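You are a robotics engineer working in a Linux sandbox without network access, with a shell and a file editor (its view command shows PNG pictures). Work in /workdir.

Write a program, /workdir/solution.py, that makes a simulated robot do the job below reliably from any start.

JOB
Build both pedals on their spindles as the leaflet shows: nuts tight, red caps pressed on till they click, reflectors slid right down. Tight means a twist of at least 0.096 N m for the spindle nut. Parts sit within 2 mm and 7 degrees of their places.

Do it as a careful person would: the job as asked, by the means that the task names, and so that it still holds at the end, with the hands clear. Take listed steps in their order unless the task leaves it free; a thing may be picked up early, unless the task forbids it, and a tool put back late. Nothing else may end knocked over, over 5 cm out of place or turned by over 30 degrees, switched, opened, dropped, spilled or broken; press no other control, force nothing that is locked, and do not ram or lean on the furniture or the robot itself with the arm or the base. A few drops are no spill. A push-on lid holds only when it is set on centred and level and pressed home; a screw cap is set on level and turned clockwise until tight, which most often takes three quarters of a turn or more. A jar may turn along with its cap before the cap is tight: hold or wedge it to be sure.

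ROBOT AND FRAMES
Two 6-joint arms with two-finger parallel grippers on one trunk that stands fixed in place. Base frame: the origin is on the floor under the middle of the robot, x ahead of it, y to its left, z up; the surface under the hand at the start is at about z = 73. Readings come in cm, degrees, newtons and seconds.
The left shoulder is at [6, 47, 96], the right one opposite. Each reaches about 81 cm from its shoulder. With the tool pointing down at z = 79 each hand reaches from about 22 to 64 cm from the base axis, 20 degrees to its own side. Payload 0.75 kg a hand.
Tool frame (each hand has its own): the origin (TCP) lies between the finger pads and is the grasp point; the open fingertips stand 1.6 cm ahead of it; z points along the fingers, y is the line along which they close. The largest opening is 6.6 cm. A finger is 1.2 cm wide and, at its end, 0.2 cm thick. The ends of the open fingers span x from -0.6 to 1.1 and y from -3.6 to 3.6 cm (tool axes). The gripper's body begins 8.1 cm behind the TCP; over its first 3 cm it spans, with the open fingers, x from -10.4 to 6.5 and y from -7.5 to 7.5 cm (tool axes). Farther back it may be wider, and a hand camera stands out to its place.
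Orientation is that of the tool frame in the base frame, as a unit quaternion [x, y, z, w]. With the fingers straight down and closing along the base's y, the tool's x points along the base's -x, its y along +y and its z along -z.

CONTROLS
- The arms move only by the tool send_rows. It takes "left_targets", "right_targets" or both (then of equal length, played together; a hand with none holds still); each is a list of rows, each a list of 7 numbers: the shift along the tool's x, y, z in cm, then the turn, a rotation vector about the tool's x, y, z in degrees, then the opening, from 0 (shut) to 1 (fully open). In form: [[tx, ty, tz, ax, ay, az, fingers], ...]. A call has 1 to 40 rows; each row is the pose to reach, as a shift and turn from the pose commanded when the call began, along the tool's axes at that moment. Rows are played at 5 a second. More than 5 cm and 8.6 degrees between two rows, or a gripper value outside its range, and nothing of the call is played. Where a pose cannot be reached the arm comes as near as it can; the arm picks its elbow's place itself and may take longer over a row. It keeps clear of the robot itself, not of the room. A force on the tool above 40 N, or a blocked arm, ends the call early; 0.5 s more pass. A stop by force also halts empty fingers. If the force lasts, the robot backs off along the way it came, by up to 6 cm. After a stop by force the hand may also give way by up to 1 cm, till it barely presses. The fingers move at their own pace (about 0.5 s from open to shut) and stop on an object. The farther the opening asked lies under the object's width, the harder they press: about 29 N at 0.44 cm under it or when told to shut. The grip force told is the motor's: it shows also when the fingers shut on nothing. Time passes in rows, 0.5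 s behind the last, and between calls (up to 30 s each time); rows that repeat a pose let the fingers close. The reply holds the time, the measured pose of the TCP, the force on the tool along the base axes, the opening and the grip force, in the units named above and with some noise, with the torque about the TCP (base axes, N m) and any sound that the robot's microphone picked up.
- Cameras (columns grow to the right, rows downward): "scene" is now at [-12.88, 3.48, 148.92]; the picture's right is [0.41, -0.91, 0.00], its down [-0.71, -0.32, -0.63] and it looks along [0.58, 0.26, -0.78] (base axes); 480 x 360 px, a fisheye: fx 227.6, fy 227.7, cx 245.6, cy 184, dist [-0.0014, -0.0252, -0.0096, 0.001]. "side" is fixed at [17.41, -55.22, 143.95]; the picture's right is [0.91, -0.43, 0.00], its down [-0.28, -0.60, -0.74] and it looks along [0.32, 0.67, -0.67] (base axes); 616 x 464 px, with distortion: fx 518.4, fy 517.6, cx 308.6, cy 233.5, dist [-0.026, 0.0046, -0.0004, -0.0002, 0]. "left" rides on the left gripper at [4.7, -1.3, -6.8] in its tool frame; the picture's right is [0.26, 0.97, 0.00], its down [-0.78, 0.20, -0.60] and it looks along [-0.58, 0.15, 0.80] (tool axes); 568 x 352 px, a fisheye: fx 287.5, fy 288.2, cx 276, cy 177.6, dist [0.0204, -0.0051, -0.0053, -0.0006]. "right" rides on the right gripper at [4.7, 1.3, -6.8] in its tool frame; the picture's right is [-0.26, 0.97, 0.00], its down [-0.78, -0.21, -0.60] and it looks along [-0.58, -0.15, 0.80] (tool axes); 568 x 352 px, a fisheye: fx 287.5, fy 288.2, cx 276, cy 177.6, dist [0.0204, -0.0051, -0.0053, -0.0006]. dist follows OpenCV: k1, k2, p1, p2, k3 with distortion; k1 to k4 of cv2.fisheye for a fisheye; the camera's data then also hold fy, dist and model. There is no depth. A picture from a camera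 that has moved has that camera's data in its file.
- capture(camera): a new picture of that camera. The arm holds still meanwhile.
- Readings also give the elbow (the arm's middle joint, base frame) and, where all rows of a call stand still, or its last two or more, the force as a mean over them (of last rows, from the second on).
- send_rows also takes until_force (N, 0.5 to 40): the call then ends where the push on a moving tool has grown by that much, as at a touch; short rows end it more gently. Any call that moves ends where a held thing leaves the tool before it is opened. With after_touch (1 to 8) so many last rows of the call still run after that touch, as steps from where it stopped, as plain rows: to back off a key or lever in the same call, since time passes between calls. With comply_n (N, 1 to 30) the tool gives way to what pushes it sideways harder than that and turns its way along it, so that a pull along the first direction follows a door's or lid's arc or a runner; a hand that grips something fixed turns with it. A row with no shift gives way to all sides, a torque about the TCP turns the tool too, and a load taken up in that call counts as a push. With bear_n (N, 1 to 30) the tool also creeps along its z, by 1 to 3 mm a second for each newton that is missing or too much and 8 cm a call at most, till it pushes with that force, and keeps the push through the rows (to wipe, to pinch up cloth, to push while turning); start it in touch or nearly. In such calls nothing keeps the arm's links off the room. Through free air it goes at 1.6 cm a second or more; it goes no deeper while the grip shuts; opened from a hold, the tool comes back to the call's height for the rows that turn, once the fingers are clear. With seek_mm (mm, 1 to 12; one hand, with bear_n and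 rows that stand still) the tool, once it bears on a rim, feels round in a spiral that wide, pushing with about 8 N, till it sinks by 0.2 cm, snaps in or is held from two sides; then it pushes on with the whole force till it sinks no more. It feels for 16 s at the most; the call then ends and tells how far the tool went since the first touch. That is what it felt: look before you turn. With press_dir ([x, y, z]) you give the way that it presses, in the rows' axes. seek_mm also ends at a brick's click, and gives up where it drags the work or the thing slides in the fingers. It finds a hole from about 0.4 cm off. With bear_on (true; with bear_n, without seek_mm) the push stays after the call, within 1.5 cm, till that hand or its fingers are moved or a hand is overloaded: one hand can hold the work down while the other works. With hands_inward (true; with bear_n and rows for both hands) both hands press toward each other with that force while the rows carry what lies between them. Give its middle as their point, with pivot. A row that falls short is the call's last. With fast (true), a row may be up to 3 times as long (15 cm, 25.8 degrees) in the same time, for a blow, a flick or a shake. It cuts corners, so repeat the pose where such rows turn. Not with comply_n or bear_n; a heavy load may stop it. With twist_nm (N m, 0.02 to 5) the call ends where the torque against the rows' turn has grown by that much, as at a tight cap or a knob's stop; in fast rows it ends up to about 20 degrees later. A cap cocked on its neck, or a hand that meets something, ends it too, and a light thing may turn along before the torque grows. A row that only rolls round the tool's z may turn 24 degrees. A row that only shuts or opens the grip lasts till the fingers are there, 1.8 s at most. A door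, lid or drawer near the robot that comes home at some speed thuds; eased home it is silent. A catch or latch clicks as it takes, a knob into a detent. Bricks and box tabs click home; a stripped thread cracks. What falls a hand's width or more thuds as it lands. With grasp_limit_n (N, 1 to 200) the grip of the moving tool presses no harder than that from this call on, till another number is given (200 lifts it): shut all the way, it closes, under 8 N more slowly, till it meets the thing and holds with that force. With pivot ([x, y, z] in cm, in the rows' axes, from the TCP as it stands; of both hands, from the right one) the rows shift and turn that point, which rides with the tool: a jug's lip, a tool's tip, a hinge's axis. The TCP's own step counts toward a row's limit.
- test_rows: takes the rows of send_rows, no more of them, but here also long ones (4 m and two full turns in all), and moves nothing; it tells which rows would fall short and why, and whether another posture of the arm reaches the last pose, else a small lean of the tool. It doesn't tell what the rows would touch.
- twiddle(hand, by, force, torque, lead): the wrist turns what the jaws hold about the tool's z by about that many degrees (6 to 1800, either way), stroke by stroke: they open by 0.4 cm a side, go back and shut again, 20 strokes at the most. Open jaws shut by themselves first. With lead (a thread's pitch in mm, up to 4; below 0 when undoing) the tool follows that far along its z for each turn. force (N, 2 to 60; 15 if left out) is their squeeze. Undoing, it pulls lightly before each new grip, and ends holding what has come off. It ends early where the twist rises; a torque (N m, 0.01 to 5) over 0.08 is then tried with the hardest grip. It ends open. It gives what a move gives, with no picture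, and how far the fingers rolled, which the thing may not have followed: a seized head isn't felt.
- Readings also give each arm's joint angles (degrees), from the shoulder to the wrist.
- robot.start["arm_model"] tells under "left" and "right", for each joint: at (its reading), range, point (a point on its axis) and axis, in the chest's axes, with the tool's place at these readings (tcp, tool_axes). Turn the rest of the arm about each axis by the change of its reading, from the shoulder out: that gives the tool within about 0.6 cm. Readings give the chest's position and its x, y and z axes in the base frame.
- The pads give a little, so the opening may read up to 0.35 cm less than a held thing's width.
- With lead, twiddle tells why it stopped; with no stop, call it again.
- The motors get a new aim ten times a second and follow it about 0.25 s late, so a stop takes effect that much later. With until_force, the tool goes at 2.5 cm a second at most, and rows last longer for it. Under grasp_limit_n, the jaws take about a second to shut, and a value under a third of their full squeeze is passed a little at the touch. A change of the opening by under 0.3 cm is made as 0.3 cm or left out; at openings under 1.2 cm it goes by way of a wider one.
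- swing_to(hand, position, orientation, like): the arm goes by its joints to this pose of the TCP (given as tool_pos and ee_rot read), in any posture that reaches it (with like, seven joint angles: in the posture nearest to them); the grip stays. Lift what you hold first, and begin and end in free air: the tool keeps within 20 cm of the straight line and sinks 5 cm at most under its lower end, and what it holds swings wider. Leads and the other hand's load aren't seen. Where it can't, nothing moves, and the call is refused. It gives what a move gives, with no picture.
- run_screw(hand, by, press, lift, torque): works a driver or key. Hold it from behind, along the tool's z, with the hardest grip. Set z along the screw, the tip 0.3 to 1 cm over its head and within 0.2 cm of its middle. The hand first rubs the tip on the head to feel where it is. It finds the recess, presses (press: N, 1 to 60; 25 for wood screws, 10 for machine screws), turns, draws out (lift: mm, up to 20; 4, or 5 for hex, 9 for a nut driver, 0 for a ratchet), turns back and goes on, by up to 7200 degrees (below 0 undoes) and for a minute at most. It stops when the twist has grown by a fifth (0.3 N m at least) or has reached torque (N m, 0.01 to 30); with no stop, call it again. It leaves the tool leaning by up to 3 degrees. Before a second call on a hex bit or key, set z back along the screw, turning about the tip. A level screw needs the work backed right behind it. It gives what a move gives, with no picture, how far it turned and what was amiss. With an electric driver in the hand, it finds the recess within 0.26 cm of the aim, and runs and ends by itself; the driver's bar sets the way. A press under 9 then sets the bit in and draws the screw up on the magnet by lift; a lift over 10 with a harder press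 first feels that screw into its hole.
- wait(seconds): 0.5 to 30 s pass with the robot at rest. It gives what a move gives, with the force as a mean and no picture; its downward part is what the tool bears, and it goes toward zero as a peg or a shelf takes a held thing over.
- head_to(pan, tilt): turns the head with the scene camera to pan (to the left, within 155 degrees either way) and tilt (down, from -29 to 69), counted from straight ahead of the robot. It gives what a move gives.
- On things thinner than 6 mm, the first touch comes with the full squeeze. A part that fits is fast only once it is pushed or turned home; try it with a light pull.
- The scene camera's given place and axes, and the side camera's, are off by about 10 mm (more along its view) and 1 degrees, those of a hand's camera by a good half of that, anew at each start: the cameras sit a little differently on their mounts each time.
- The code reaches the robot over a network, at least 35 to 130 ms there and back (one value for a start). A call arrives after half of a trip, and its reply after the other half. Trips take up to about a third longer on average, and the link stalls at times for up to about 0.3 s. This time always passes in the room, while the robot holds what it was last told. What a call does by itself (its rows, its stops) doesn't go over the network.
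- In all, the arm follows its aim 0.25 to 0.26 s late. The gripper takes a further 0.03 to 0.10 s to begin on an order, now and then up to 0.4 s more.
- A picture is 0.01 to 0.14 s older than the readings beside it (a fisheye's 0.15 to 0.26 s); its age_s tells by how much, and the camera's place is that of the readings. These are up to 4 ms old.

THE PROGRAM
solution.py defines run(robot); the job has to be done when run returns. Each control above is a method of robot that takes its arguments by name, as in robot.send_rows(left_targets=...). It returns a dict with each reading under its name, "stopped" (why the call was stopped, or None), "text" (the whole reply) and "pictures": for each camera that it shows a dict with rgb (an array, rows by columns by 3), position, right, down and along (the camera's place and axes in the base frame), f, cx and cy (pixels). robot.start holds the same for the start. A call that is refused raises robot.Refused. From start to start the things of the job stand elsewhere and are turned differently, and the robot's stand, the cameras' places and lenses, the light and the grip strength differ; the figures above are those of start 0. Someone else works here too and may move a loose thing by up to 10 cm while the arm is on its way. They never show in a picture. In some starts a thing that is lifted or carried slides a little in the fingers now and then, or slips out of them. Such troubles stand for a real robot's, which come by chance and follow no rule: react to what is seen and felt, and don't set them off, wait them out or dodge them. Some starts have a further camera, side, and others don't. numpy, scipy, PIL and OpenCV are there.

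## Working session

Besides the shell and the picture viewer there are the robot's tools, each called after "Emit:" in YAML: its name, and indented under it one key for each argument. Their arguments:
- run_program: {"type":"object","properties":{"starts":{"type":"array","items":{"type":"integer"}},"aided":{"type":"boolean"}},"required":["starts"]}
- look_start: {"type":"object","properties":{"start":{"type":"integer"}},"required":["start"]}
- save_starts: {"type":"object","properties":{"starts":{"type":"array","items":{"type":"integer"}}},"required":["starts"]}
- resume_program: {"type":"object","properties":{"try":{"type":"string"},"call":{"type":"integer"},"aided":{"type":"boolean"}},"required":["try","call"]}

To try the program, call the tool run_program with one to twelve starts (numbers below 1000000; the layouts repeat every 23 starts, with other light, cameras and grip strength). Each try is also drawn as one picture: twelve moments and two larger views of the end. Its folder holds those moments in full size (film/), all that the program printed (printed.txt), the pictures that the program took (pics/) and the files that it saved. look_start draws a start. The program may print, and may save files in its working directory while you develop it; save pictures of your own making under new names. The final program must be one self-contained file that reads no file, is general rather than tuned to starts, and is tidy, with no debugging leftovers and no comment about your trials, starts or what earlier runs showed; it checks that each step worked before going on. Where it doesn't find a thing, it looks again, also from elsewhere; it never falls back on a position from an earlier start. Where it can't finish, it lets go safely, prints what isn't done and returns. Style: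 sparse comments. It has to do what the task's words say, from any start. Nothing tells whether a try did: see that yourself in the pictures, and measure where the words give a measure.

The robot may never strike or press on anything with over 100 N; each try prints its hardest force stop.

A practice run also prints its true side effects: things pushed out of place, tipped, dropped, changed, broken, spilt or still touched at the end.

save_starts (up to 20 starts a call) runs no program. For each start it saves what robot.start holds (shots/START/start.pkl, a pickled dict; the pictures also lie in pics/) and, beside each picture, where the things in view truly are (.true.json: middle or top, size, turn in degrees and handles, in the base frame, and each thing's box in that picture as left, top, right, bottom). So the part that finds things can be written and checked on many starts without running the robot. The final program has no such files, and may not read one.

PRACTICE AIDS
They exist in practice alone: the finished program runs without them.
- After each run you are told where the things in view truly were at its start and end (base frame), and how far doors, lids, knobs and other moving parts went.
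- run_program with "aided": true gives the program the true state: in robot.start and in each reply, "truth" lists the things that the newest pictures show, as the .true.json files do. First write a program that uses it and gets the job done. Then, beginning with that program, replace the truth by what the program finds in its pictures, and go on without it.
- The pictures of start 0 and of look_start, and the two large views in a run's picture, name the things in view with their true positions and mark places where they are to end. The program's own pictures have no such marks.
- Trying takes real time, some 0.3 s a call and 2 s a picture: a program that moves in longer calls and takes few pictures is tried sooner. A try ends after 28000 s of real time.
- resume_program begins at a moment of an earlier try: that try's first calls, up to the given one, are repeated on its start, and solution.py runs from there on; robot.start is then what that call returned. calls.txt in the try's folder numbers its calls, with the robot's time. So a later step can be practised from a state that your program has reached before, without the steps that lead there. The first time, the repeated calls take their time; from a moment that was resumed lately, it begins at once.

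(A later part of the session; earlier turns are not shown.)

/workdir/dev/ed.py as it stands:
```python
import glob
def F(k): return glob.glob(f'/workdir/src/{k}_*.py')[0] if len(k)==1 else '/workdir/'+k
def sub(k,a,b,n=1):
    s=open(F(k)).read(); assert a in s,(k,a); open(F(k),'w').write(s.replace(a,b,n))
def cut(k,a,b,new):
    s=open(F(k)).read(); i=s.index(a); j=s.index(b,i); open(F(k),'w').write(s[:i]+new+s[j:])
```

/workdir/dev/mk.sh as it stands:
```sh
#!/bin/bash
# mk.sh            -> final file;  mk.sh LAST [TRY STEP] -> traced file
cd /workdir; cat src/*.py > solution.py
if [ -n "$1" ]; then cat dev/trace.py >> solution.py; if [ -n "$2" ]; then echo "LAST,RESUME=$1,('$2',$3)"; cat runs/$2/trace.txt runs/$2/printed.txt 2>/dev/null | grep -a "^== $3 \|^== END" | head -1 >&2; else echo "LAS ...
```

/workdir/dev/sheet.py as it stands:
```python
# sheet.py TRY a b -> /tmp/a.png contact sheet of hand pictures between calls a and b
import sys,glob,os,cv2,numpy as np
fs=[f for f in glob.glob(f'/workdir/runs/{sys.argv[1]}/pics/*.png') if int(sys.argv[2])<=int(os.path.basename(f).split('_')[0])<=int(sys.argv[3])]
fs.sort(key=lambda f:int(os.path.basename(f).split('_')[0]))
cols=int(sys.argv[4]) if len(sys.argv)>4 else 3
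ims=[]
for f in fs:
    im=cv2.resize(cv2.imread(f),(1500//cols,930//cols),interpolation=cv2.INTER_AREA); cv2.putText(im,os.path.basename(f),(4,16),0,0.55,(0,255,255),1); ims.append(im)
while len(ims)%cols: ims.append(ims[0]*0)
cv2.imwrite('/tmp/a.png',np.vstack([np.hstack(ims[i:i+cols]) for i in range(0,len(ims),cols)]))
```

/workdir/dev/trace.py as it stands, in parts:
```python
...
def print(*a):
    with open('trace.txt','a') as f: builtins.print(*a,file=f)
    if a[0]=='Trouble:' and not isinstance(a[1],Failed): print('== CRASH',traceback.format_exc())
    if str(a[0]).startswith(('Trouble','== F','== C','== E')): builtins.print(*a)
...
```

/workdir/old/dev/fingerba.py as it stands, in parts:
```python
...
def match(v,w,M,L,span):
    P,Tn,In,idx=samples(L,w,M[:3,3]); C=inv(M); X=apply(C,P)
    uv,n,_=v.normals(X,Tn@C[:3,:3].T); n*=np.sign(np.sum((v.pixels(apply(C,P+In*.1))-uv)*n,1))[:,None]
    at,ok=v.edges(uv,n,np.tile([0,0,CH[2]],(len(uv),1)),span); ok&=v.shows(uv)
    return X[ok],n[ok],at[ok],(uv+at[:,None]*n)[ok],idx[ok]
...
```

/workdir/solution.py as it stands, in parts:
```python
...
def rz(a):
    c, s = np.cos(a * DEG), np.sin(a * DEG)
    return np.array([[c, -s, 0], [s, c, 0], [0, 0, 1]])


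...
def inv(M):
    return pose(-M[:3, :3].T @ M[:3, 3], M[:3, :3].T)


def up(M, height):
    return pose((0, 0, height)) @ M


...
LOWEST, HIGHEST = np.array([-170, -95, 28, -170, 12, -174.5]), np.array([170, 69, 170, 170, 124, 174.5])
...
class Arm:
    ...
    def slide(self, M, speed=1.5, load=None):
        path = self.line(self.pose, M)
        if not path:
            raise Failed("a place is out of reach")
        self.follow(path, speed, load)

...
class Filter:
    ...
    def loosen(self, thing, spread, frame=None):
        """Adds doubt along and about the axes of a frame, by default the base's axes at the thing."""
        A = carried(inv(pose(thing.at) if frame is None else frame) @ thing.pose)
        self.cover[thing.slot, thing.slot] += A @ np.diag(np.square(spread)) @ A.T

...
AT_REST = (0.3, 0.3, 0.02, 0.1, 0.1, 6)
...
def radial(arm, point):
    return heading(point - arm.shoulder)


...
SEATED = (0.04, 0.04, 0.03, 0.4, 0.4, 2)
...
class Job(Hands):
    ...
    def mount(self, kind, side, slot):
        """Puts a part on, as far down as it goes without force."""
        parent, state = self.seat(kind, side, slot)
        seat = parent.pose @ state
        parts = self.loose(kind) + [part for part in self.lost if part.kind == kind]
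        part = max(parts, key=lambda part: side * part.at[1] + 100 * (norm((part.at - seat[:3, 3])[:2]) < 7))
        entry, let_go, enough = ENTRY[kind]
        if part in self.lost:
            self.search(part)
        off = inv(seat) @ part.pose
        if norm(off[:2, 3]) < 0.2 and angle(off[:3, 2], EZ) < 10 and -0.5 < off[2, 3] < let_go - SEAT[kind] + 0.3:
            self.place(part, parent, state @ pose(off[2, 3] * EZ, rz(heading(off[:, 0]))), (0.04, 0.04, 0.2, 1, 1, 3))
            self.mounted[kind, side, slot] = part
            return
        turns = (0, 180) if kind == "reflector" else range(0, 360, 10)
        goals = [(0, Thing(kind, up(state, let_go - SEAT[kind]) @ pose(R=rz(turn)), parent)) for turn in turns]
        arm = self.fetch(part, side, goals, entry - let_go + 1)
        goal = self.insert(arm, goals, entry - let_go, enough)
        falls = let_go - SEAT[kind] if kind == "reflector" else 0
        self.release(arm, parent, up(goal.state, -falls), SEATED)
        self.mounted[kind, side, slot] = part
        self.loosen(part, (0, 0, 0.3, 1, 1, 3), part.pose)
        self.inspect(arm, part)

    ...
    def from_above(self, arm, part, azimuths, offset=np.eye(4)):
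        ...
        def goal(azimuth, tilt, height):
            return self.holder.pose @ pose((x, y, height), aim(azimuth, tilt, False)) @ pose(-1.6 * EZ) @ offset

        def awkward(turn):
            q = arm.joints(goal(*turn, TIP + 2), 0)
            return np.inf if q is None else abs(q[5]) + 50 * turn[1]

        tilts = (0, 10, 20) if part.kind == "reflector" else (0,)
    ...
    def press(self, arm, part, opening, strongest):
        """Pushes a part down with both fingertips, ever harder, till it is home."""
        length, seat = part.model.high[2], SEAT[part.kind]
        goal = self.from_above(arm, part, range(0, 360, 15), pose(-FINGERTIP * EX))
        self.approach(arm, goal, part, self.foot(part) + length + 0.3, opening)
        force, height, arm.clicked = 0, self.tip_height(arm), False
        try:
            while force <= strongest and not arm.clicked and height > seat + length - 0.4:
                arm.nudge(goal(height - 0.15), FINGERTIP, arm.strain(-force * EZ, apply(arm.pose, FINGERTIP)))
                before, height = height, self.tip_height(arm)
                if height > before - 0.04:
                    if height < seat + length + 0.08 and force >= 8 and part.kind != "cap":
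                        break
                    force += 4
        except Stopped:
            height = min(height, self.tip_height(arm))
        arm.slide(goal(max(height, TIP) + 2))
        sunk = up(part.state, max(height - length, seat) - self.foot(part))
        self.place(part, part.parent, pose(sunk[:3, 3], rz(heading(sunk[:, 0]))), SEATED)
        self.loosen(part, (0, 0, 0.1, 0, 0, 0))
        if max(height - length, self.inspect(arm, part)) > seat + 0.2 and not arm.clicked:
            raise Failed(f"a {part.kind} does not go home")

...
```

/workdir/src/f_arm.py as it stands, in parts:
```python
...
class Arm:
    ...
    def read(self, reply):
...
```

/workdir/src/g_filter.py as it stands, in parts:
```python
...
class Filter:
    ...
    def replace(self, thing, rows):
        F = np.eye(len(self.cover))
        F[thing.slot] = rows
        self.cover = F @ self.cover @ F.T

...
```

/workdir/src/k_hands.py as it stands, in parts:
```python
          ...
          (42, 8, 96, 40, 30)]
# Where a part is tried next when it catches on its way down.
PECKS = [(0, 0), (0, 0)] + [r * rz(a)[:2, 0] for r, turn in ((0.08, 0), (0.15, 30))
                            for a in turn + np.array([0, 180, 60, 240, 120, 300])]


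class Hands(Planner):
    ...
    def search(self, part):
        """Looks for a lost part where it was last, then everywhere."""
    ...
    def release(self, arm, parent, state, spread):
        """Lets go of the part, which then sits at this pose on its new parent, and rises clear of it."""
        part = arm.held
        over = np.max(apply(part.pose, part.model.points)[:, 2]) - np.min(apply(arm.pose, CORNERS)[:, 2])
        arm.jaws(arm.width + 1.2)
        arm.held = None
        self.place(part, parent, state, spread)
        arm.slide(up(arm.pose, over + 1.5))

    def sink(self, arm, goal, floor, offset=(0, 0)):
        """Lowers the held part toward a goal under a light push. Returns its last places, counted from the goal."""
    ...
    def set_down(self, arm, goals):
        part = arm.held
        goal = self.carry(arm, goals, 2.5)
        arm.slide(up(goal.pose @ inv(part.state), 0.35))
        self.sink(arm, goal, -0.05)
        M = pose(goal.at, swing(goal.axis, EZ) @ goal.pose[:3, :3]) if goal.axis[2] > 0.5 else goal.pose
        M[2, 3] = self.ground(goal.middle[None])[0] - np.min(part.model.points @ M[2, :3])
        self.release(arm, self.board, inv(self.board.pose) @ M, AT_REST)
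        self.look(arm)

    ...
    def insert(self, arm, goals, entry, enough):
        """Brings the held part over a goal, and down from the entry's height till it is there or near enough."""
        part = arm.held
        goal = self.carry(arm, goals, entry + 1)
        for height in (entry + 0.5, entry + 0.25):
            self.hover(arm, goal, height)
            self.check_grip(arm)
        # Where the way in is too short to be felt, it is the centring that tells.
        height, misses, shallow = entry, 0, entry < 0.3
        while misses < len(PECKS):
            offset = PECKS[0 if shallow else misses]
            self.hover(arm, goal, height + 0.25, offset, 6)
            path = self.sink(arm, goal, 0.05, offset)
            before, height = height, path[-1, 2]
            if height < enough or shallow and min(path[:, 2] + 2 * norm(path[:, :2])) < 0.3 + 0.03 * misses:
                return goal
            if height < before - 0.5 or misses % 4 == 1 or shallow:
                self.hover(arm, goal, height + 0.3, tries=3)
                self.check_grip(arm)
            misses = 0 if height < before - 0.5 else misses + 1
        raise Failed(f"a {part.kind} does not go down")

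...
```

View /tmp/a.png

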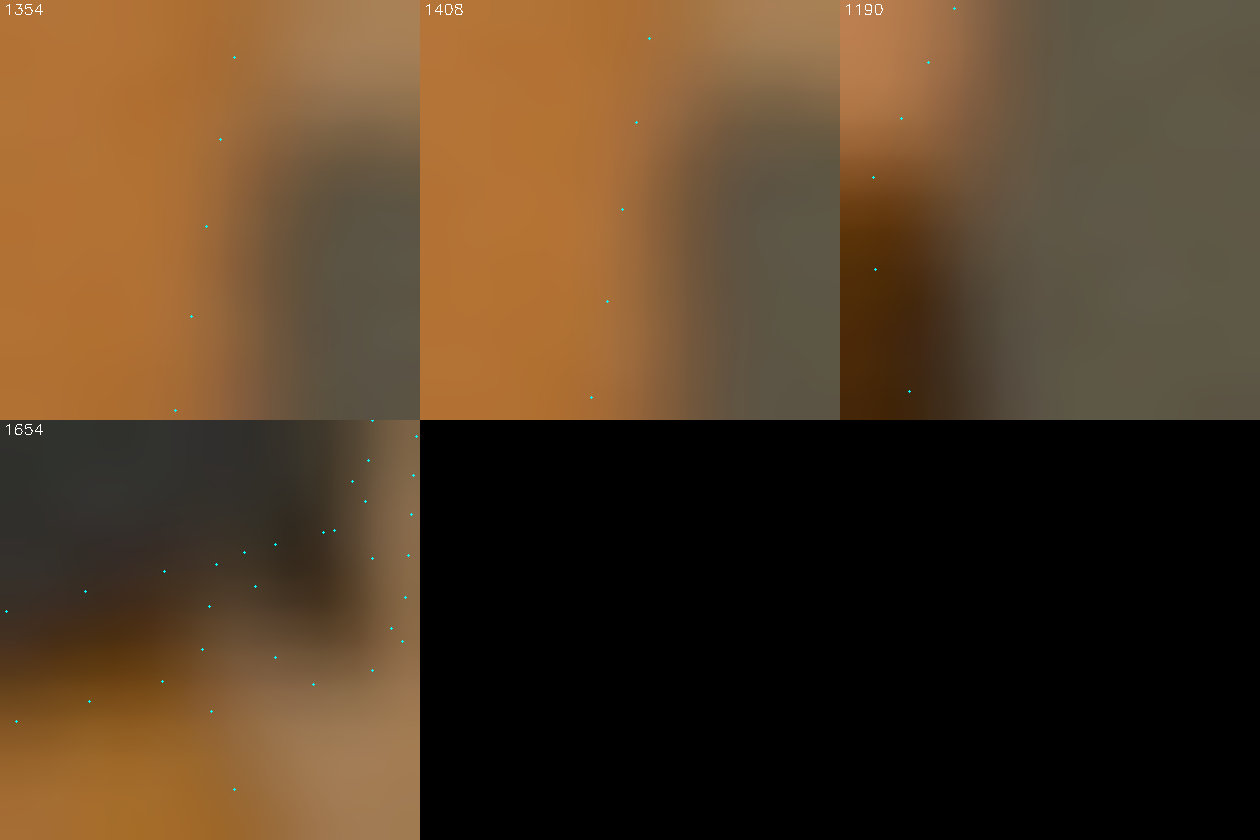

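```bash
cd /workdir/dev; python v.py 058_start207 1354:reflector:120 1408:reflector:120 1190:reflector:120 1354:reflector:120:raw 1408:reflector:120:raw 1654:reflector:120 2>&1 | tail -3
```

```text
(no output)
```

View /tmp/a.png

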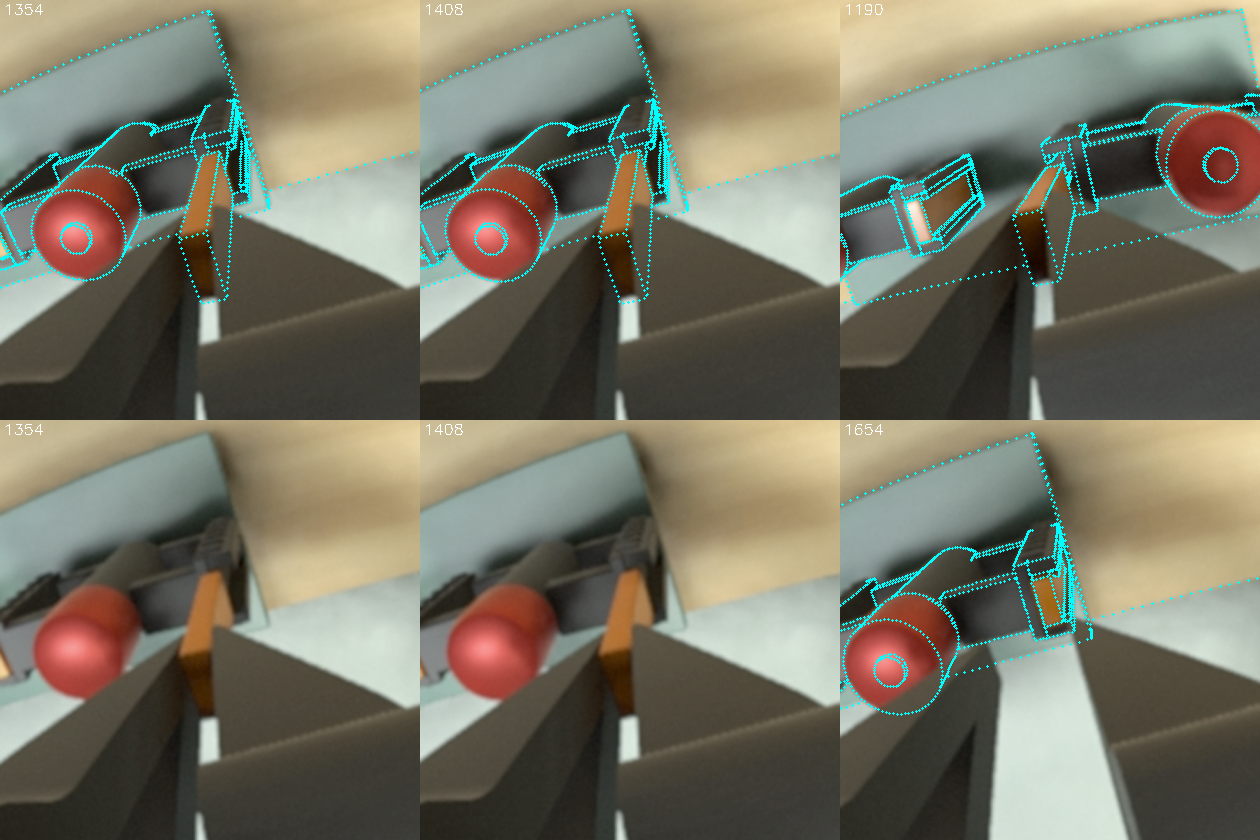

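```bash
cd /workdir; python - <<'E'
import re,glob,collections,numpy as np
D=collections.defaultdict(list)
for f in sorted(glob.glob('runs/05[0128]*/trace.txt')):
    step=None; seq=[]
    def flush():
        if step and seq: D[step].append((f.split('/')[1][4:].replace('start',''),list(seq)))
    for l in open(f,errors='ignore'):
        m=re.match(r'== \d+ (.*) call',l)
        if m: flush(); step=m.group(1); seq=[]
        m=re.search(r'sink (\S+) off\[(.*?)\] at\[(.*?)\]',l)
        if m: seq.append((float(m.group(1)),np.array(m.group(3).split(),float)))
    flush()
for k,v in D.items():
    if 'holder' in k: continue
    print(k,[len(s) for _,s in v])
    if 'reflector' in k:
        print('   ok at',' '.join('(%.2f,%.2f)'%tuple(s[-1][1]) for n,s in v if len(s)>1 and s[-2][0]>2.5))
        print('   caught',' '.join('(%.2f,%.2f)'%tuple(s[0][1]) for n,s in v if len(s)>1 and s[0][0]>2.5))
E
grep -a -h "stroke" runs/058*/trace.txt | awk '{print $3}' | tr '\n' ' '
```

```text
the left body [1, 1, 5, 1, 6, 2, 1, 2, 1, 3, 5, 1, 1, 1, 1, 1, 1, 1, 1, 3, 2, 1, 1, 5, 5, 4]
the right body [1, 1, 1, 3, 1, 2, 5, 1, 1, 1, 3, 1, 1, 3, 3, 1, 1, 2, 1, 3, 3, 1, 5, 1]
the left bearing [1, 1, 1, 1, 1, 1, 1, 2, 1, 1, 1, 1, 1, 2, 1, 2, 1, 1, 1, 1, 1, 1, 2, 1]
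the right bearing [1, 1, 1, 1, 1, 1, 1, 1, 1, 1, 1, 1, 1, 1, 1, 1, 1, 1, 2, 1, 1, 1, 1, 1]
the left nut [1, 2, 2, 1, 4, 2, 2, 1, 1, 1, 1, 1, 3, 2, 1, 1, 1, 2, 1, 1, 1, 1, 1, 1]
the right nut [1, 1, 1, 1, 1, 6, 2, 1, 1, 1, 1, 1, 1, 10, 4, 1, 1, 1, 1, 1, 1, 2, 1, 1]
the left cap [1, 1, 1, 1, 1, 1, 2, 1, 1, 1, 2, 1, 1, 2, 1, 1, 1, 2, 1, 2, 2, 1, 1, 1]
the right cap [1, 1, 1, 1, 1, 1, 1, 1, 5, 1, 2, 1, 1, 1, 1, 1, 1, 1, 1, 1, 2, 1]
the left inner reflector [2, 1, 1, 1, 2, 3, 3, 1, 1, 1, 1, 1, 1, 1, 4, 1, 1, 1, 1, 1, 1]
   ok at (-0.07,0.05) (0.03,-0.03) (0.02,-0.05) (0.09,0.05) (-0.06,0.07)
   caught (0.09,-0.12) (0.09,-0.01) (0.15,-0.00) (0.08,-0.08) (0.04,0.05)
the left outer reflector [2, 1, 1, 2, 1, 1, 1, 2, 3, 1, 1, 2, 1, 1, 1, 1, 1, 2]
   ok at (0.05,0.00) (0.07,0.01) (-0.03,0.15) (0.00,-0.03)
   caught (0.11,-0.03) (0.08,-0.02) (0.03,0.01) (0.06,-0.07)
the right inner reflector [1, 10, 1, 1, 1, 10, 1, 6, 1, 1, 2, 1, 1, 1, 12, 1, 1, 1]
   ok at (-0.09,-0.08) (-0.13,-0.09) (-0.03,-0.06) (0.00,0.09) (-0.01,-0.19)
   caught (0.08,0.12) (0.04,-0.02) (0.02,0.06) (-0.04,0.06) (0.07,-0.01)
the right outer reflector [1, 2, 1, 4, 1, 4, 8, 1, 1, 5, 1, 1, 4, 12, 25, 4, 1, 1]
   ok at (0.07,-0.06) (0.03,-0.08) (-0.16,0.02) (-0.08,-0.01) (0.05,-0.08) (-0.04,-0.21) (-0.01,-0.07)
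   caught (0.03,-0.02) (0.11,0.09) (0.05,0.06) (0.02,-0.01) (0.08,0.07) (0.10,-0.05) (0.08,0.06) (0.08,0.09)
0.000 0.000 0.000 0.000 0.000 0.000 0.200 0.000 0.000 0.000 0.000 0.000 0.000 0.153 0.000 0.000 0.000 0.000 0.000 0.000 0.160 0.000 0.000 0.000 0.000 0.000 0.000 0.160 0.000 0.000 0.000 0.000 0.000 0.000 0.160 0.000 0.000 0.000 0.000 0.000 0.000 0.180 0.000 0.000 0.000 0.000 0.000 0.000 0.180 0.000 0.000 0.000 0.000 0.000 0.000 0.220 0.000 0.000 0.000 0.000 0.000 0.000 0.180 0.000 0.000 0.000 0.000 0.000 0.000 0.160 0.000 0.000 0.000 0.000 0.000 0.000 0.200 0.000 0.000 0.000 0.000 0.000 0.000 0.150 0.000 0.000 0.000 0.000 0.000 0.000 0.220 0.000 0.000 0.000 0.000 0.000 0.000 0.000 0.160 0.000 0.000 0.000 0.000 0.000 0.000 0.200 0.000 0.000 0.000 0.000 0.000 0.000 0.000 0.180 
```

```bash
cd /workdir; ls runs/053_start101/pics | grep png | sed 's/.png//' | sort -n | tr '\n' ' ' | cut -c1-1100; echo;  ls runs/054_start110/pics | grep png | sed 's/.png//' | sort -n | tail -75 | tr '\n' ' '; python dev/sheet.py 053_start101 290 560 6
```

```text
000_left 000_right 000_scene 000_side 008_scene 016_left 019_left 023_left 026_left 032_left 038_left 043_left 053_right 056_right 058_right 061_right 066_right 069_right 075_right 081_left 084_left 091_right 095_right 111_left 115_right 129_left 139_right 149_left 152_left 162_left 170_left 178_left 183_left 188_left 227_left 232_left 236_left 245_left 252_right 255_right 264_right 271_right 276_right 286_right 290_right 328_right 335_right 338_right 351_right 360_left 363_left 368_left 374_left 379_left 387_left 390_left 402_left 405_left 408_left 427_left 434_right 438_right 447_right 456_right 464_right 471_right 476_right 485_right 492_right 496_right 500_right 504_right 508_right 513_right 521_left 524_left 531_left 537_left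 544_left 554_left 557_left 568_left 577_right 580_right 605_right 611_left 614_left 620_left 627_left 634_left 639_left 642_left 650_left 654_left 657_left 680_left 696_left 710_left 718_right 722_right 726_right 729_right 732_right 738_right 743_right 748_right 755_right 759_right 774_right 779_right 782_right 800_right 816_right 841_right 848_left 851_lef

863_left 868_left 874_left 880_left 883_left 891_left 904_left 908_left 911_left 922_left 929_right 933_right 936_right 939_right 942_right 948_right 955_right 960_right 970_right 975_right 988_right 991_right 994_right 1003_right 1012_left 1015_left 1021_left 1027_left 1033_left 1037_left 1042_left 1066_left 1072_left 1075_left 1082_left 1090_left 1097_left 1104_left 1109_left 1134_left 1143_right 1146_right 1152_right 1157_right 1164_right 1170_right 1173_right 1202_right 1207_right 1210_right 1216_right 1226_right 1229_right 1232_right 1235_right 1242_right 1252_right 1258_right 1262_right 1265_right 1288_right 1322_right 1373_right 1378_left 1381_left 1391_right 1394_right 1401_left 1403_right 1406_left 1408_right 1411_left 1414_right 1425_left 1434_right 
```

View /tmp/a.png

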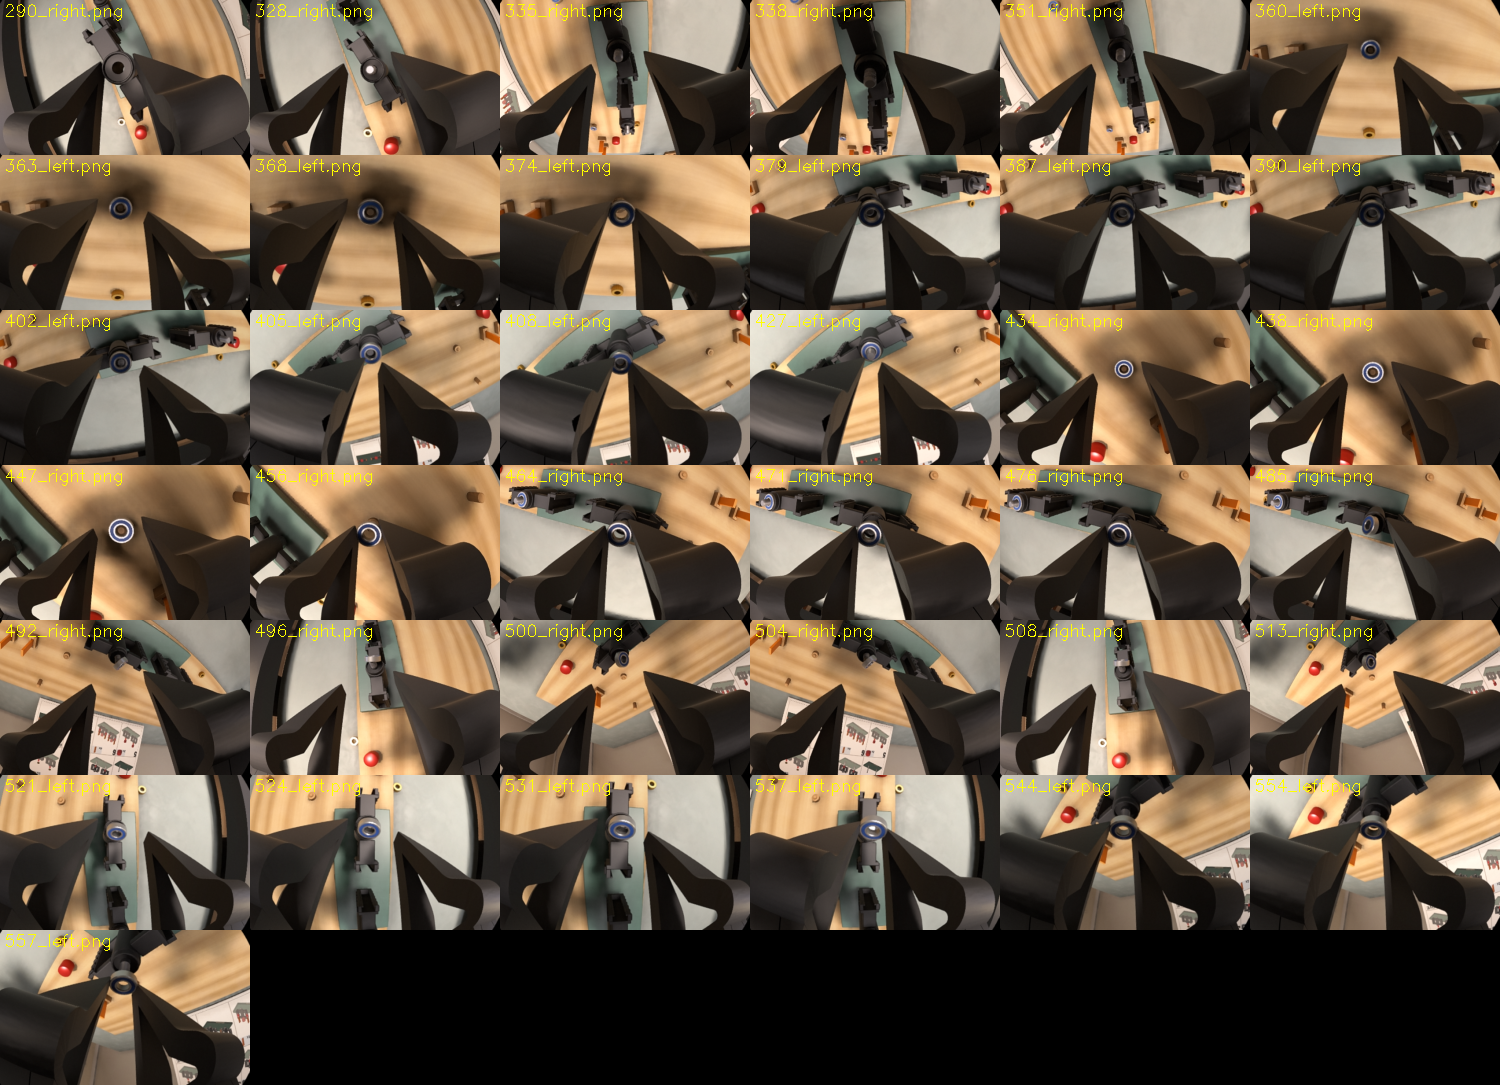

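```bash
cd /workdir; python dev/sheet.py 054_start110 1143 1375 6
```

```text
(no output)
```

View /tmp/a.png

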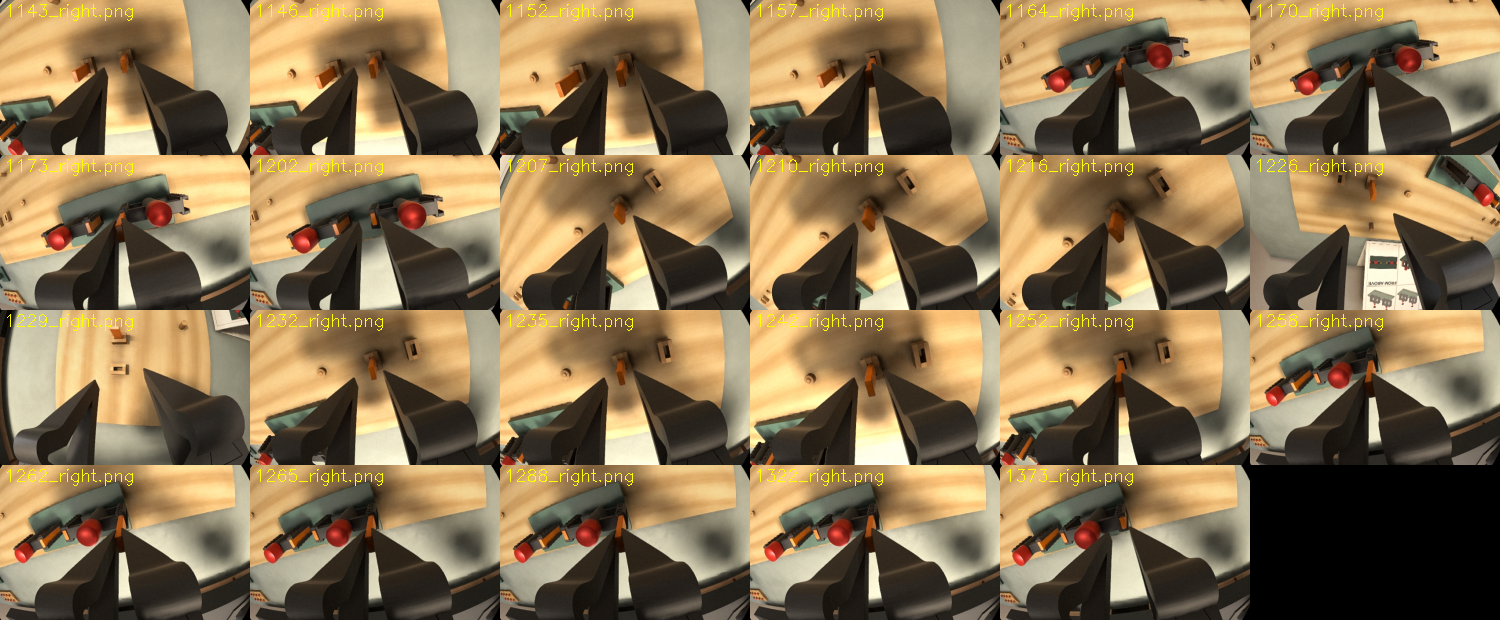

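```bash
cd /workdir; cp -r src old/src_058; cd dev; python - <<'E'
from ed import *
sub('k','''# Where a part is tried next when it catches on its way down.
PECKS = [(0, 0), (0, 0)] + [r * rz(a)[:2, 0] for r, turn in ((0.08, 0), (0.15, 30))
                            for a in turn + np.array([0, 180, 60, 240, 120, 300])]
''','''# Where a part is tried next when it catches on its way down: how far off, and the angle from the way to the shoulder.
PECKS = [(0, 0), (0.05, 0)] + [(r, turn + a) for r, turn in ((0.09, 0), (0.16, 30), (0.23, 0))
                               for a in (0, -60, 60, 180, -120, 120)]
''')
sub('k','''            offset = PECKS[0 if shallow else misses]
''','''            distance, turn = PECKS[0 if shallow else misses]
            offset = -distance * rz(radial(arm, goal.at) + turn)[:2, 0]
''')
sub('k','''        """Lets go of the part, which then sits at this pose on its new parent, and rises clear of it."""
''','''        """Lets go of the part, which then sits at this pose on its new parent. Returns a tool pose clear of it."""
''')
sub('k','''        arm.slide(up(arm.pose, over + 1.5))

    def sink''','''        return up(arm.pose, over + 1.5)

    def sink''')
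sub('k','''        self.release(arm, self.board, inv(self.board.pose) @ M, AT_REST)
''','''        arm.slide(self.release(arm, self.board, inv(self.board.pose) @ M, AT_REST))
''')
sub('l','''        self.release(arm, parent, up(goal.state, -falls), SEATED)
        self.mounted[kind, side, slot] = part
        self.loosen(part, (0, 0, 0.3, 1, 1, 3), part.pose)
''','''        clear = self.release(arm, parent, up(goal.state, -falls), SEATED)
        self.mounted[kind, side, slot] = part
        self.loosen(part, (0, 0, 0.3, 1, 1, 3), part.pose)
        arm.slide(clear)
''')
sub('l','''            return np.inf if q is None else abs(q[5]) + 50 * turn[1]
''','''            return np.inf if q is None else abs(q[5]) + 50 * turn[1] + 1000 * (q[2] < LOWEST[2] + 6)
''')
sub('l','''                    if height < seat + length + 0.08 and force >= 8 and part.kind != "cap":
''','''                    if height < seat + length + (0.08 if force < 20 else 0.18) and force >= 8 and part.kind != "cap":
''')
E
cd ..; dev/mk.sh; awk 'length>120{print FILENAME": "FNR": "length}' solution.py; python -c "import solution"; grep -n "def insert" -A22 src/k_hands.py
```

```text
190:    def insert(self, arm, goals, entry, enough):
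191-        """Brings the held part over a goal, and down from the entry's height till it is there or near enough."""
192-        part = arm.held
193-        goal = self.carry(arm, goals, entry + 1)
194-        for height in (entry + 0.5, entry + 0.25):
195-            self.hover(arm, goal, height)
196-            self.check_grip(arm)
197-        # Where the way in is too short to be felt, it is the centring that tells.
198-        height, misses, shallow = entry, 0, entry < 0.3
199-        while misses < len(PECKS):
200-            distance, turn = PECKS[0 if shallow else misses]
201-            offset = -distance * rz(radial(arm, goal.at) + turn)[:2, 0]
202-            self.hover(arm, goal, height + 0.25, offset, 6)
203-            path = self.sink(arm, goal, 0.05, offset)
204-            before, height = height, path[-1, 2]
205-            if height < enough or shallow and min(path[:, 2] + 2 * norm(path[:, :2])) < 0.3 + 0.03 * misses:
206-                return goal
207-            if height < before - 0.5 or misses % 4 == 1 or shallow:
208-                self.hover(arm, goal, height + 0.3, tries=3)
209-                self.check_grip(arm)
210-            misses = 0 if height < before - 0.5 else misses + 1
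211-        raise Failed(f"a {part.kind} does not go down")
212-
```

```bash
cd /workdir; cp solution.py old/final_059.py; dev/mk.sh 17
```

```text
(no output)
```

Emit:
run_program:
  starts: [207,217,224,218]
  aided: true

```text
start 207: the program ran to its end; ended at 2082 s after 1454 calls; force stops 0; side effects: none; picture: runs/059_start207/film.png
truly, at the start (base frame, cm): pedal body middle [65.6, 16.8, 77.7], turned 28.0 degrees; pedal bearing middle [55.5, 16.0, 75.3], turned -90.0 degrees; amber reflector middle [54.5, 24.0, 77.0], turned -90.0 degrees; amber reflector middle [54.5, 29.5, 77.0], turned -90.0 degrees; pedal body middle [64.7, -15.7, 77.7], turned 19.0 degrees; pedal bearing middle [55.5, -17.0, 75.3], turned -90.0 degrees; amber reflector middle [54.5, -25.0, 77.0], turned -90.0 degrees; amber reflector middle [54.5, -30.5, 77.0], turned -90.0 degrees; spindle nut middle [42.9, 14.9, 74.6], turned 28.0 degrees; dust cap middle [36.8, 20.7, 74.1], turned -153.0 degrees; spindle nut middle [47.0, -17.0, 74.6], turned -90.0 degrees; dust cap middle [41.9, -23.9, 75.3], turned -177.0 degrees; blue nipple driver middle [36.2, 49.0, 79.6], turned -90.0 degrees; pedal holder middle [58.5, -0.5, 79.6], turned -90.0 degrees; rim plug middle [25.3, 47.6, 75.2], turned -90.0 degrees; pedal parts board middle [56.5, -0.5, 74.7], turned -90.0 degrees
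truly, at the end (base frame, cm): pedal body middle [58.6, 5.9, 80.3], turned -91.0 degrees; pedal bearing middle [58.6, 6.0, 83.7], turned -101.0 degrees; amber reflector middle [58.6, 9.8, 80.3], turned -91.0 degrees; amber reflector middle [58.5, 2.0, 80.3], turned -91.0 degrees; pedal body middle [58.5, -6.5, 80.3], turned 87.0 degrees; pedal bearing middle [58.5, -6.5, 83.7], turned -110.0 degrees; amber reflector middle [58.3, -10.3, 80.3], turned -93.0 degrees; amber reflector middle [58.7, -2.5, 80.3], turned -93.0 degrees; spindle nut middle [58.6, 5.9, 84.4], turned -8.0 degrees; dust cap middle [58.6, 5.9, 84.3], turned -15.0 degrees; spindle nut middle [58.5, -6.5, 84.4], turned -69.0 degrees; dust cap middle [58.5, -6.5, 84.3], turned 41.0 degrees; blue nipple driver middle [36.2, 49.0, 79.6], turned -90.0 degrees; rim plug middle [25.3, 47.6, 75.2], turned -90.0 degrees; rim plug middle [21.7, 47.6, 75.2], turned -90.0 degrees; driver holder middle [36.0, 49.0, 75.3], turned -90.0 degrees
== END call 1454 cpu 59

start 217: the program ran to its end; ended at 1783 s after 1236 calls; force stops 0; side effects: none; picture: runs/059_start217/film.png
truly, at the start (base frame, cm): pedal body middle [62.3, 16.3, 77.7], turned -142.0 degrees; pedal bearing middle [55.5, 11.0, 75.3], turned -90.0 degrees; amber reflector middle [54.5, 19.0, 77.0], turned -90.0 degrees; amber reflector middle [54.5, 24.5, 77.0], turned -90.0 degrees; pedal body middle [68.3, -27.9, 77.7], turned -69.0 degrees; pedal bearing middle [55.5, -22.0, 75.3], turned -90.0 degrees; amber reflector middle [54.5, -30.0, 77.0], turned -90.0 degrees; amber reflector middle [54.5, -35.5, 77.0], turned -90.0 degrees; spindle nut middle [47.3, 3.6, 74.6], turned -27.0 degrees; dust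 cap middle [50.4, 19.8, 75.3], turned -35.0 degrees; spindle nut middle [41.3, -20.8, 74.6], turned 24.0 degrees; dust cap middle [46.5, -30.0, 75.3], turned -90.0 degrees; blue nipple driver middle [36.2, 44.0, 79.6], turned -90.0 degrees; rim plug middle [25.3, 42.6, 75.2], turned -90.0 degrees; rim plug middle [21.7, 42.6, 75.2], turned -90.0 degrees; pedal parts board middle [56.5, -5.5, 74.7], turned -90.0 degrees
truly, at the end (base frame, cm): pedal body middle [58.5, 0.9, 80.3], turned 91.0 degrees; pedal bearing middle [58.5, 0.9, 83.7], turned -102.0 degrees; amber reflector middle [58.4, 4.8, 80.3], turned -89.0 degrees; amber reflector middle [58.5, -3.0, 80.3], turned -89.0 degrees; pedal body middle [58.4, -11.5, 80.3], turned 89.0 degrees; pedal bearing middle [58.4, -11.5, 83.7], turned -66.0 degrees; amber reflector middle [58.3, -15.4, 80.3], turned -91.0 degrees; amber reflector middle [58.5, -7.6, 80.3], turned -91.0 degrees; spindle nut middle [58.5, 0.9, 84.4], turned -51.0 degrees; dust cap middle [58.5, 0.9, 84.3], turned -49.0 degrees; spindle nut middle [58.4, -11.5, 84.4], turned -127.0 degrees; dust cap middle [58.4, -11.5, 84.3], turned 140.0 degrees; blue nipple driver middle [36.2, 44.0, 79.6], turned -90.0 degrees; rim plug middle [25.3, 42.6, 75.2], turned -90.0 degrees; rim plug middle [21.7, 42.6, 75.2], turned -90.0 degrees; rim plug middle [25.3, 46.2, 75.2], turned -90.0 degrees
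== END call 1236 cpu 59

start 224: the program ran to its end; ended at 2113 s after 1461 calls; force stops 0; side effects: none; picture: runs/059_start224/film.png
truly, at the start (base frame, cm): pedal body middle [63.2, 8.8, 77.7], turned 1.0 degrees; pedal bearing middle [55.5, 11.0, 75.3], turned -90.0 degrees; amber reflector middle [54.5, 19.0, 77.0], turned -90.0 degrees; amber reflector middle [54.5, 24.5, 77.0], turned -90.0 degrees; pedal body middle [62.9, -23.3, 77.7], turned 29.0 degrees; pedal bearing middle [55.5, -22.0, 75.3], turned -90.0 degrees; amber reflector middle [54.5, -30.0, 77.0], turned -90.0 degrees; amber reflector middle [54.5, -35.5, 77.0], turned -90.0 degrees; spindle nut middle [48.3, 5.9, 74.6], turned -109.0 degrees; dust cap middle [36.4, 8.9, 74.1], turned -70.0 degrees; spindle nut middle [31.2, -22.5, 73.4], turned 37.0 degrees; dust cap middle [42.2, -28.4, 75.3], turned -80.0 degrees; blue nipple driver middle [36.2, 44.0, 79.6], turned -90.0 degrees; pedal holder middle [58.5, -5.5, 79.6], turned -90.0 degrees; pedal parts board middle [56.5, -5.5, 74.7], turned -90.0 degrees; driver holder middle [36.0, 44.0, 75.3], turned -90.0 degrees
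truly, at the end (base frame, cm): pedal body middle [58.7, 0.9, 80.3], turned -91.0 degrees; pedal bearing middle [58.6, 0.9, 83.7], turned -95.0 degrees; amber reflector middle [58.7, 4.7, 80.3], turned -91.0 degrees; amber reflector middle [58.6, -3.0, 80.3], turned -91.0 degrees; pedal body middle [58.5, -11.5, 80.3], turned 90.0 degrees; pedal bearing middle [58.5, -11.5, 83.7], turned -83.0 degrees; amber reflector middle [58.5, -15.4, 80.3], turned -90.0 degrees; amber reflector middle [58.5, -7.6, 80.3], turned -90.0 degrees; spindle nut middle [58.7, 0.9, 84.4], turned -75.0 degrees; dust cap middle [58.7, 0.9, 84.3], turned 128.0 degrees; spindle nut middle [58.5, -11.5, 84.4], turned -156.0 degrees; dust cap middle [58.5, -11.5, 84.3], turned 140.0 degrees; blue nipple driver middle [36.2, 44.0, 79.6], turned -90.0 degrees; driver holder middle [36.0, 44.0, 75.3], turned -90.0 degrees; plug rack middle [23.5, 48.0, 74.1], turned -90.0 degrees; front wheel middle [35.5, 69.5, 93.0], turned -90.0 degrees
Trouble: the grip on a spindle is not right
== END call 1461 cpu 61

start 218: the program ran to its end; ended at 1877 s after 1245 calls; force stops 0; side effects: none; picture: runs/059_start218/film.png
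truly, at the start (base frame, cm): pedal body middle [64.0, 19.9, 77.7], turned 22.0 degrees; pedal bearing middle [55.5, 21.0, 75.3], turned -90.0 degrees; amber reflector middle [54.5, 29.0, 77.0], turned -90.0 degrees; amber reflector middle [54.5, 34.5, 77.0], turned -90.0 degrees; pedal body middle [67.8, -9.7, 77.7], turned 165.0 degrees; pedal bearing middle [55.5, -12.0, 75.3], turned -90.0 degrees; amber reflector middle [54.5, -20.0, 77.0], turned -90.0 degrees; amber reflector middle [54.5, -25.5, 77.0], turned -90.0 degrees; spindle nut middle [35.0, 15.2, 73.4], turned 33.0 degrees; dust cap middle [48.8, 24.8, 75.3], turned 12.0 degrees; spindle nut middle [34.6, -11.1, 73.4], turned 33.0 degrees; dust cap middle [42.8, -19.3, 75.3], turned 28.0 degrees; blue nipple driver middle [36.2, 54.0, 79.6], turned -90.0 degrees; driver holder middle [36.0, 54.0, 75.3], turned -90.0 degrees; pedal parts board middle [56.5, 4.5, 74.7], turned -90.0 degrees; pedal holder middle [58.5, 4.5, 79.6], turned -90.0 degrees
truly, at the end (base frame, cm): pedal body middle [58.3, 10.6, 80.3], turned -89.0 degrees; pedal bearing middle [58.3, 10.6, 83.7], turned -71.0 degrees; amber reflector middle [58.2, 14.5, 80.3], turned -89.0 degrees; amber reflector middle [58.3, 6.7, 80.3], turned -89.0 degrees; pedal body middle [58.4, -1.8, 80.3], turned 91.0 degrees; pedal bearing middle [58.4, -1.8, 83.7], turned -110.0 degrees; amber reflector middle [58.4, -5.7, 80.3], turned -89.0 degrees; amber reflector middle [58.3, 2.1, 80.3], turned -89.0 degrees; spindle nut middle [58.3, 10.6, 84.4], turned -104.0 degrees; dust cap middle [58.3, 10.6, 84.3], turned 171.0 degrees; spindle nut middle [58.4, -1.8, 84.4], turned -172.0 degrees; dust cap middle [58.4, -1.8, 84.3], turned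 178.0 degrees; blue nipple driver middle [36.2, 54.0, 79.6], turned -90.0 degrees; rim plug middle [25.3, 52.6, 75.2], turned -90.0 degrees; rim plug middle [21.7, 52.6, 75.2], turned -90.0 degrees; driver holder middle [36.0, 54.0, 75.3], turned -90.0 degrees
== END call 1245 cpu 56
```

```bash
cd /workdir; grep -a -B14 -A14 "Trouble" runs/059_start224/trace.txt | cut -c1-200; python - <<'E'
import re,glob
for f in sorted(glob.glob('runs/059*/trace.txt')):
    t=open(f,errors='ignore').read().split('\n== ')
    print(f[5:17],[s.count(' sink ') for s in t[3:15]],[s.count('snap') for s in t[9:11]],re.findall(r'stroke (0\.[1-9]\d+)',''.join(t)))
E
```

```text
100 pick ('nut[-10.21  11.52   0.01] t[ 0. -0.] y-0', 'left', 'tilt 15 az -240 flip 1 open 3.6')
105   look l b0.99 h0.93 0.59 nut[-10.25  11.4    0.  ] t[ 0. -0.] y0 [err[-0.1 -0.   0.1] T0 z0.0 Y-109]
108   look l b0.98 h1.00 0.60 nut[-10.26  11.4   -0.  ] t[ 0. -0.] y0 [err[-0.1 -0.   0. ] T0 z0.0 Y-109]
116   look l b0.99 h- 0.48 nut[-10.26  11.39  -0.  ] t[ 0. -0.] y0 [err[-0.1 -0.   0. ] T0 z0.0 Y-109]
119   attach 1.68
122   look l b0.94 h1.00 0.68 nut[-10.09  11.38   2.45] t[ 0. -2.] y0 [err[-0.1 -0.   0. ] T0 z2.5 Y-109] in[-0.04  0.01  1.91]
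126   look l b0.97 h- 0.67 nut[-14.26  29.33   2.76] t[-1.  1.] y-159 [err[-0.1  0.   0. ] T1 z2.8 Y92] in[-0.05  0.01  1.91]
132   sink -0.01 off[0 0] at[ 0.08 -0.06] F[-7.2  3.4  5.7]
136   look l b0.96 h- 0.69 nut[-14.49  29.41  -0.  ] t[-0. -0.] y-159 [err[-0.1  0.   0. ] T0 z0.0 Y92]
136 take_holder hol[0. 0. 0.] t[-0.  0.] y0
141   look l b1.00 h0.82 0.82 hol[0. 0. 0.] t[-0. -0.] y0
144   look l b0.93 h0.85 0.85 hol[0. 0. 0.] t[-0. -0.] y0
153   look r b0.93 h0.86 0.86 hol[0. 0. 0.] t[-0.  0.] y-0
156   look r b0.97 h0.77 0.77 hol[0. 0. 0.] t[-0.  0.] y-0
Trouble: the grip on a spindle is not right
164 take_holder hol[0. 0. 0.] t[-0.  0.] y-0
170   look l b1.00 h0.80 0.80 hol[0. 0. 0.] t[-0.  0.] y-0
173   look l b0.92 h0.81 0.81 hol[0. 0. 0.] t[-0. -0.] y0
184   look r b0.95 h0.86 0.86 hol[0. 0. 0.] t[-0. -0.] y0
187   look r b0.91 h0.78 0.78 hol[0. 0. 0.] t[-0. -0.] y0
198   look l b0.85 h0.91 0.91 hol[0. 0. 0.] t[-0. -0.] y0
201   look r b1.00 h0.89 0.89 hol[0. 0. 0.] t[-0. -0.] y0
214   look l b0.91 h0.61 0.61 hol[0. 0. 0.] t[-0. -0.] y0 LOW:bearing0.00 LOW:cap0.26
223   look r b0.91 h0.74 0.74 hol[0. 0. 0.] t[-0. -0.] y0
223   leave_holder (array([-13.69,   5.59,  -0.  ,   0.  ,  -0.  ,   2.84]), [([44.9, 0.1, 79.6], -87.0)])
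== 3 the left body call 223 cpu 17
223 pick ('bod[-9.57 21.36 -1.19] t[0. 0.] y137', 'left', 'tilt 25 az -40 flip 1 open 4.3')
230   look l b1.00 h0.87 0.97 bod[-9.56 21.36 -1.19] t[0. 0.] y137 [err[-0.1  0.   0. ] T0 z-1.2 Y140]
233   look l b1.00 h1.00 0.97 bod[-9.56 21.36 -1.19] t[0. 0.] y137 [err[-0.1  0.   0. ] T0 z-1.2 Y140]
059_start207 [1, 6, 1, 1, 1, 1, 2, 1, 1, 2, 5, 9] [1, 1] ['0.160', '0.170']
059_start217 [1, 1, 1, 1, 1, 1, 1, 1, 1, 2, 1, 1] [1, 1] ['0.180', '0.160']
059_start218 [3, 1, 1, 1, 1, 1, 1, 1, 2, 2, 1, 1] [1, 1] ['0.150', '0.170']
059_start224 [2, 6, 1, 2, 1, 1, 2, 1, 1, 1, 5, 1] [1, 1] ['0.160', '0.150']
```

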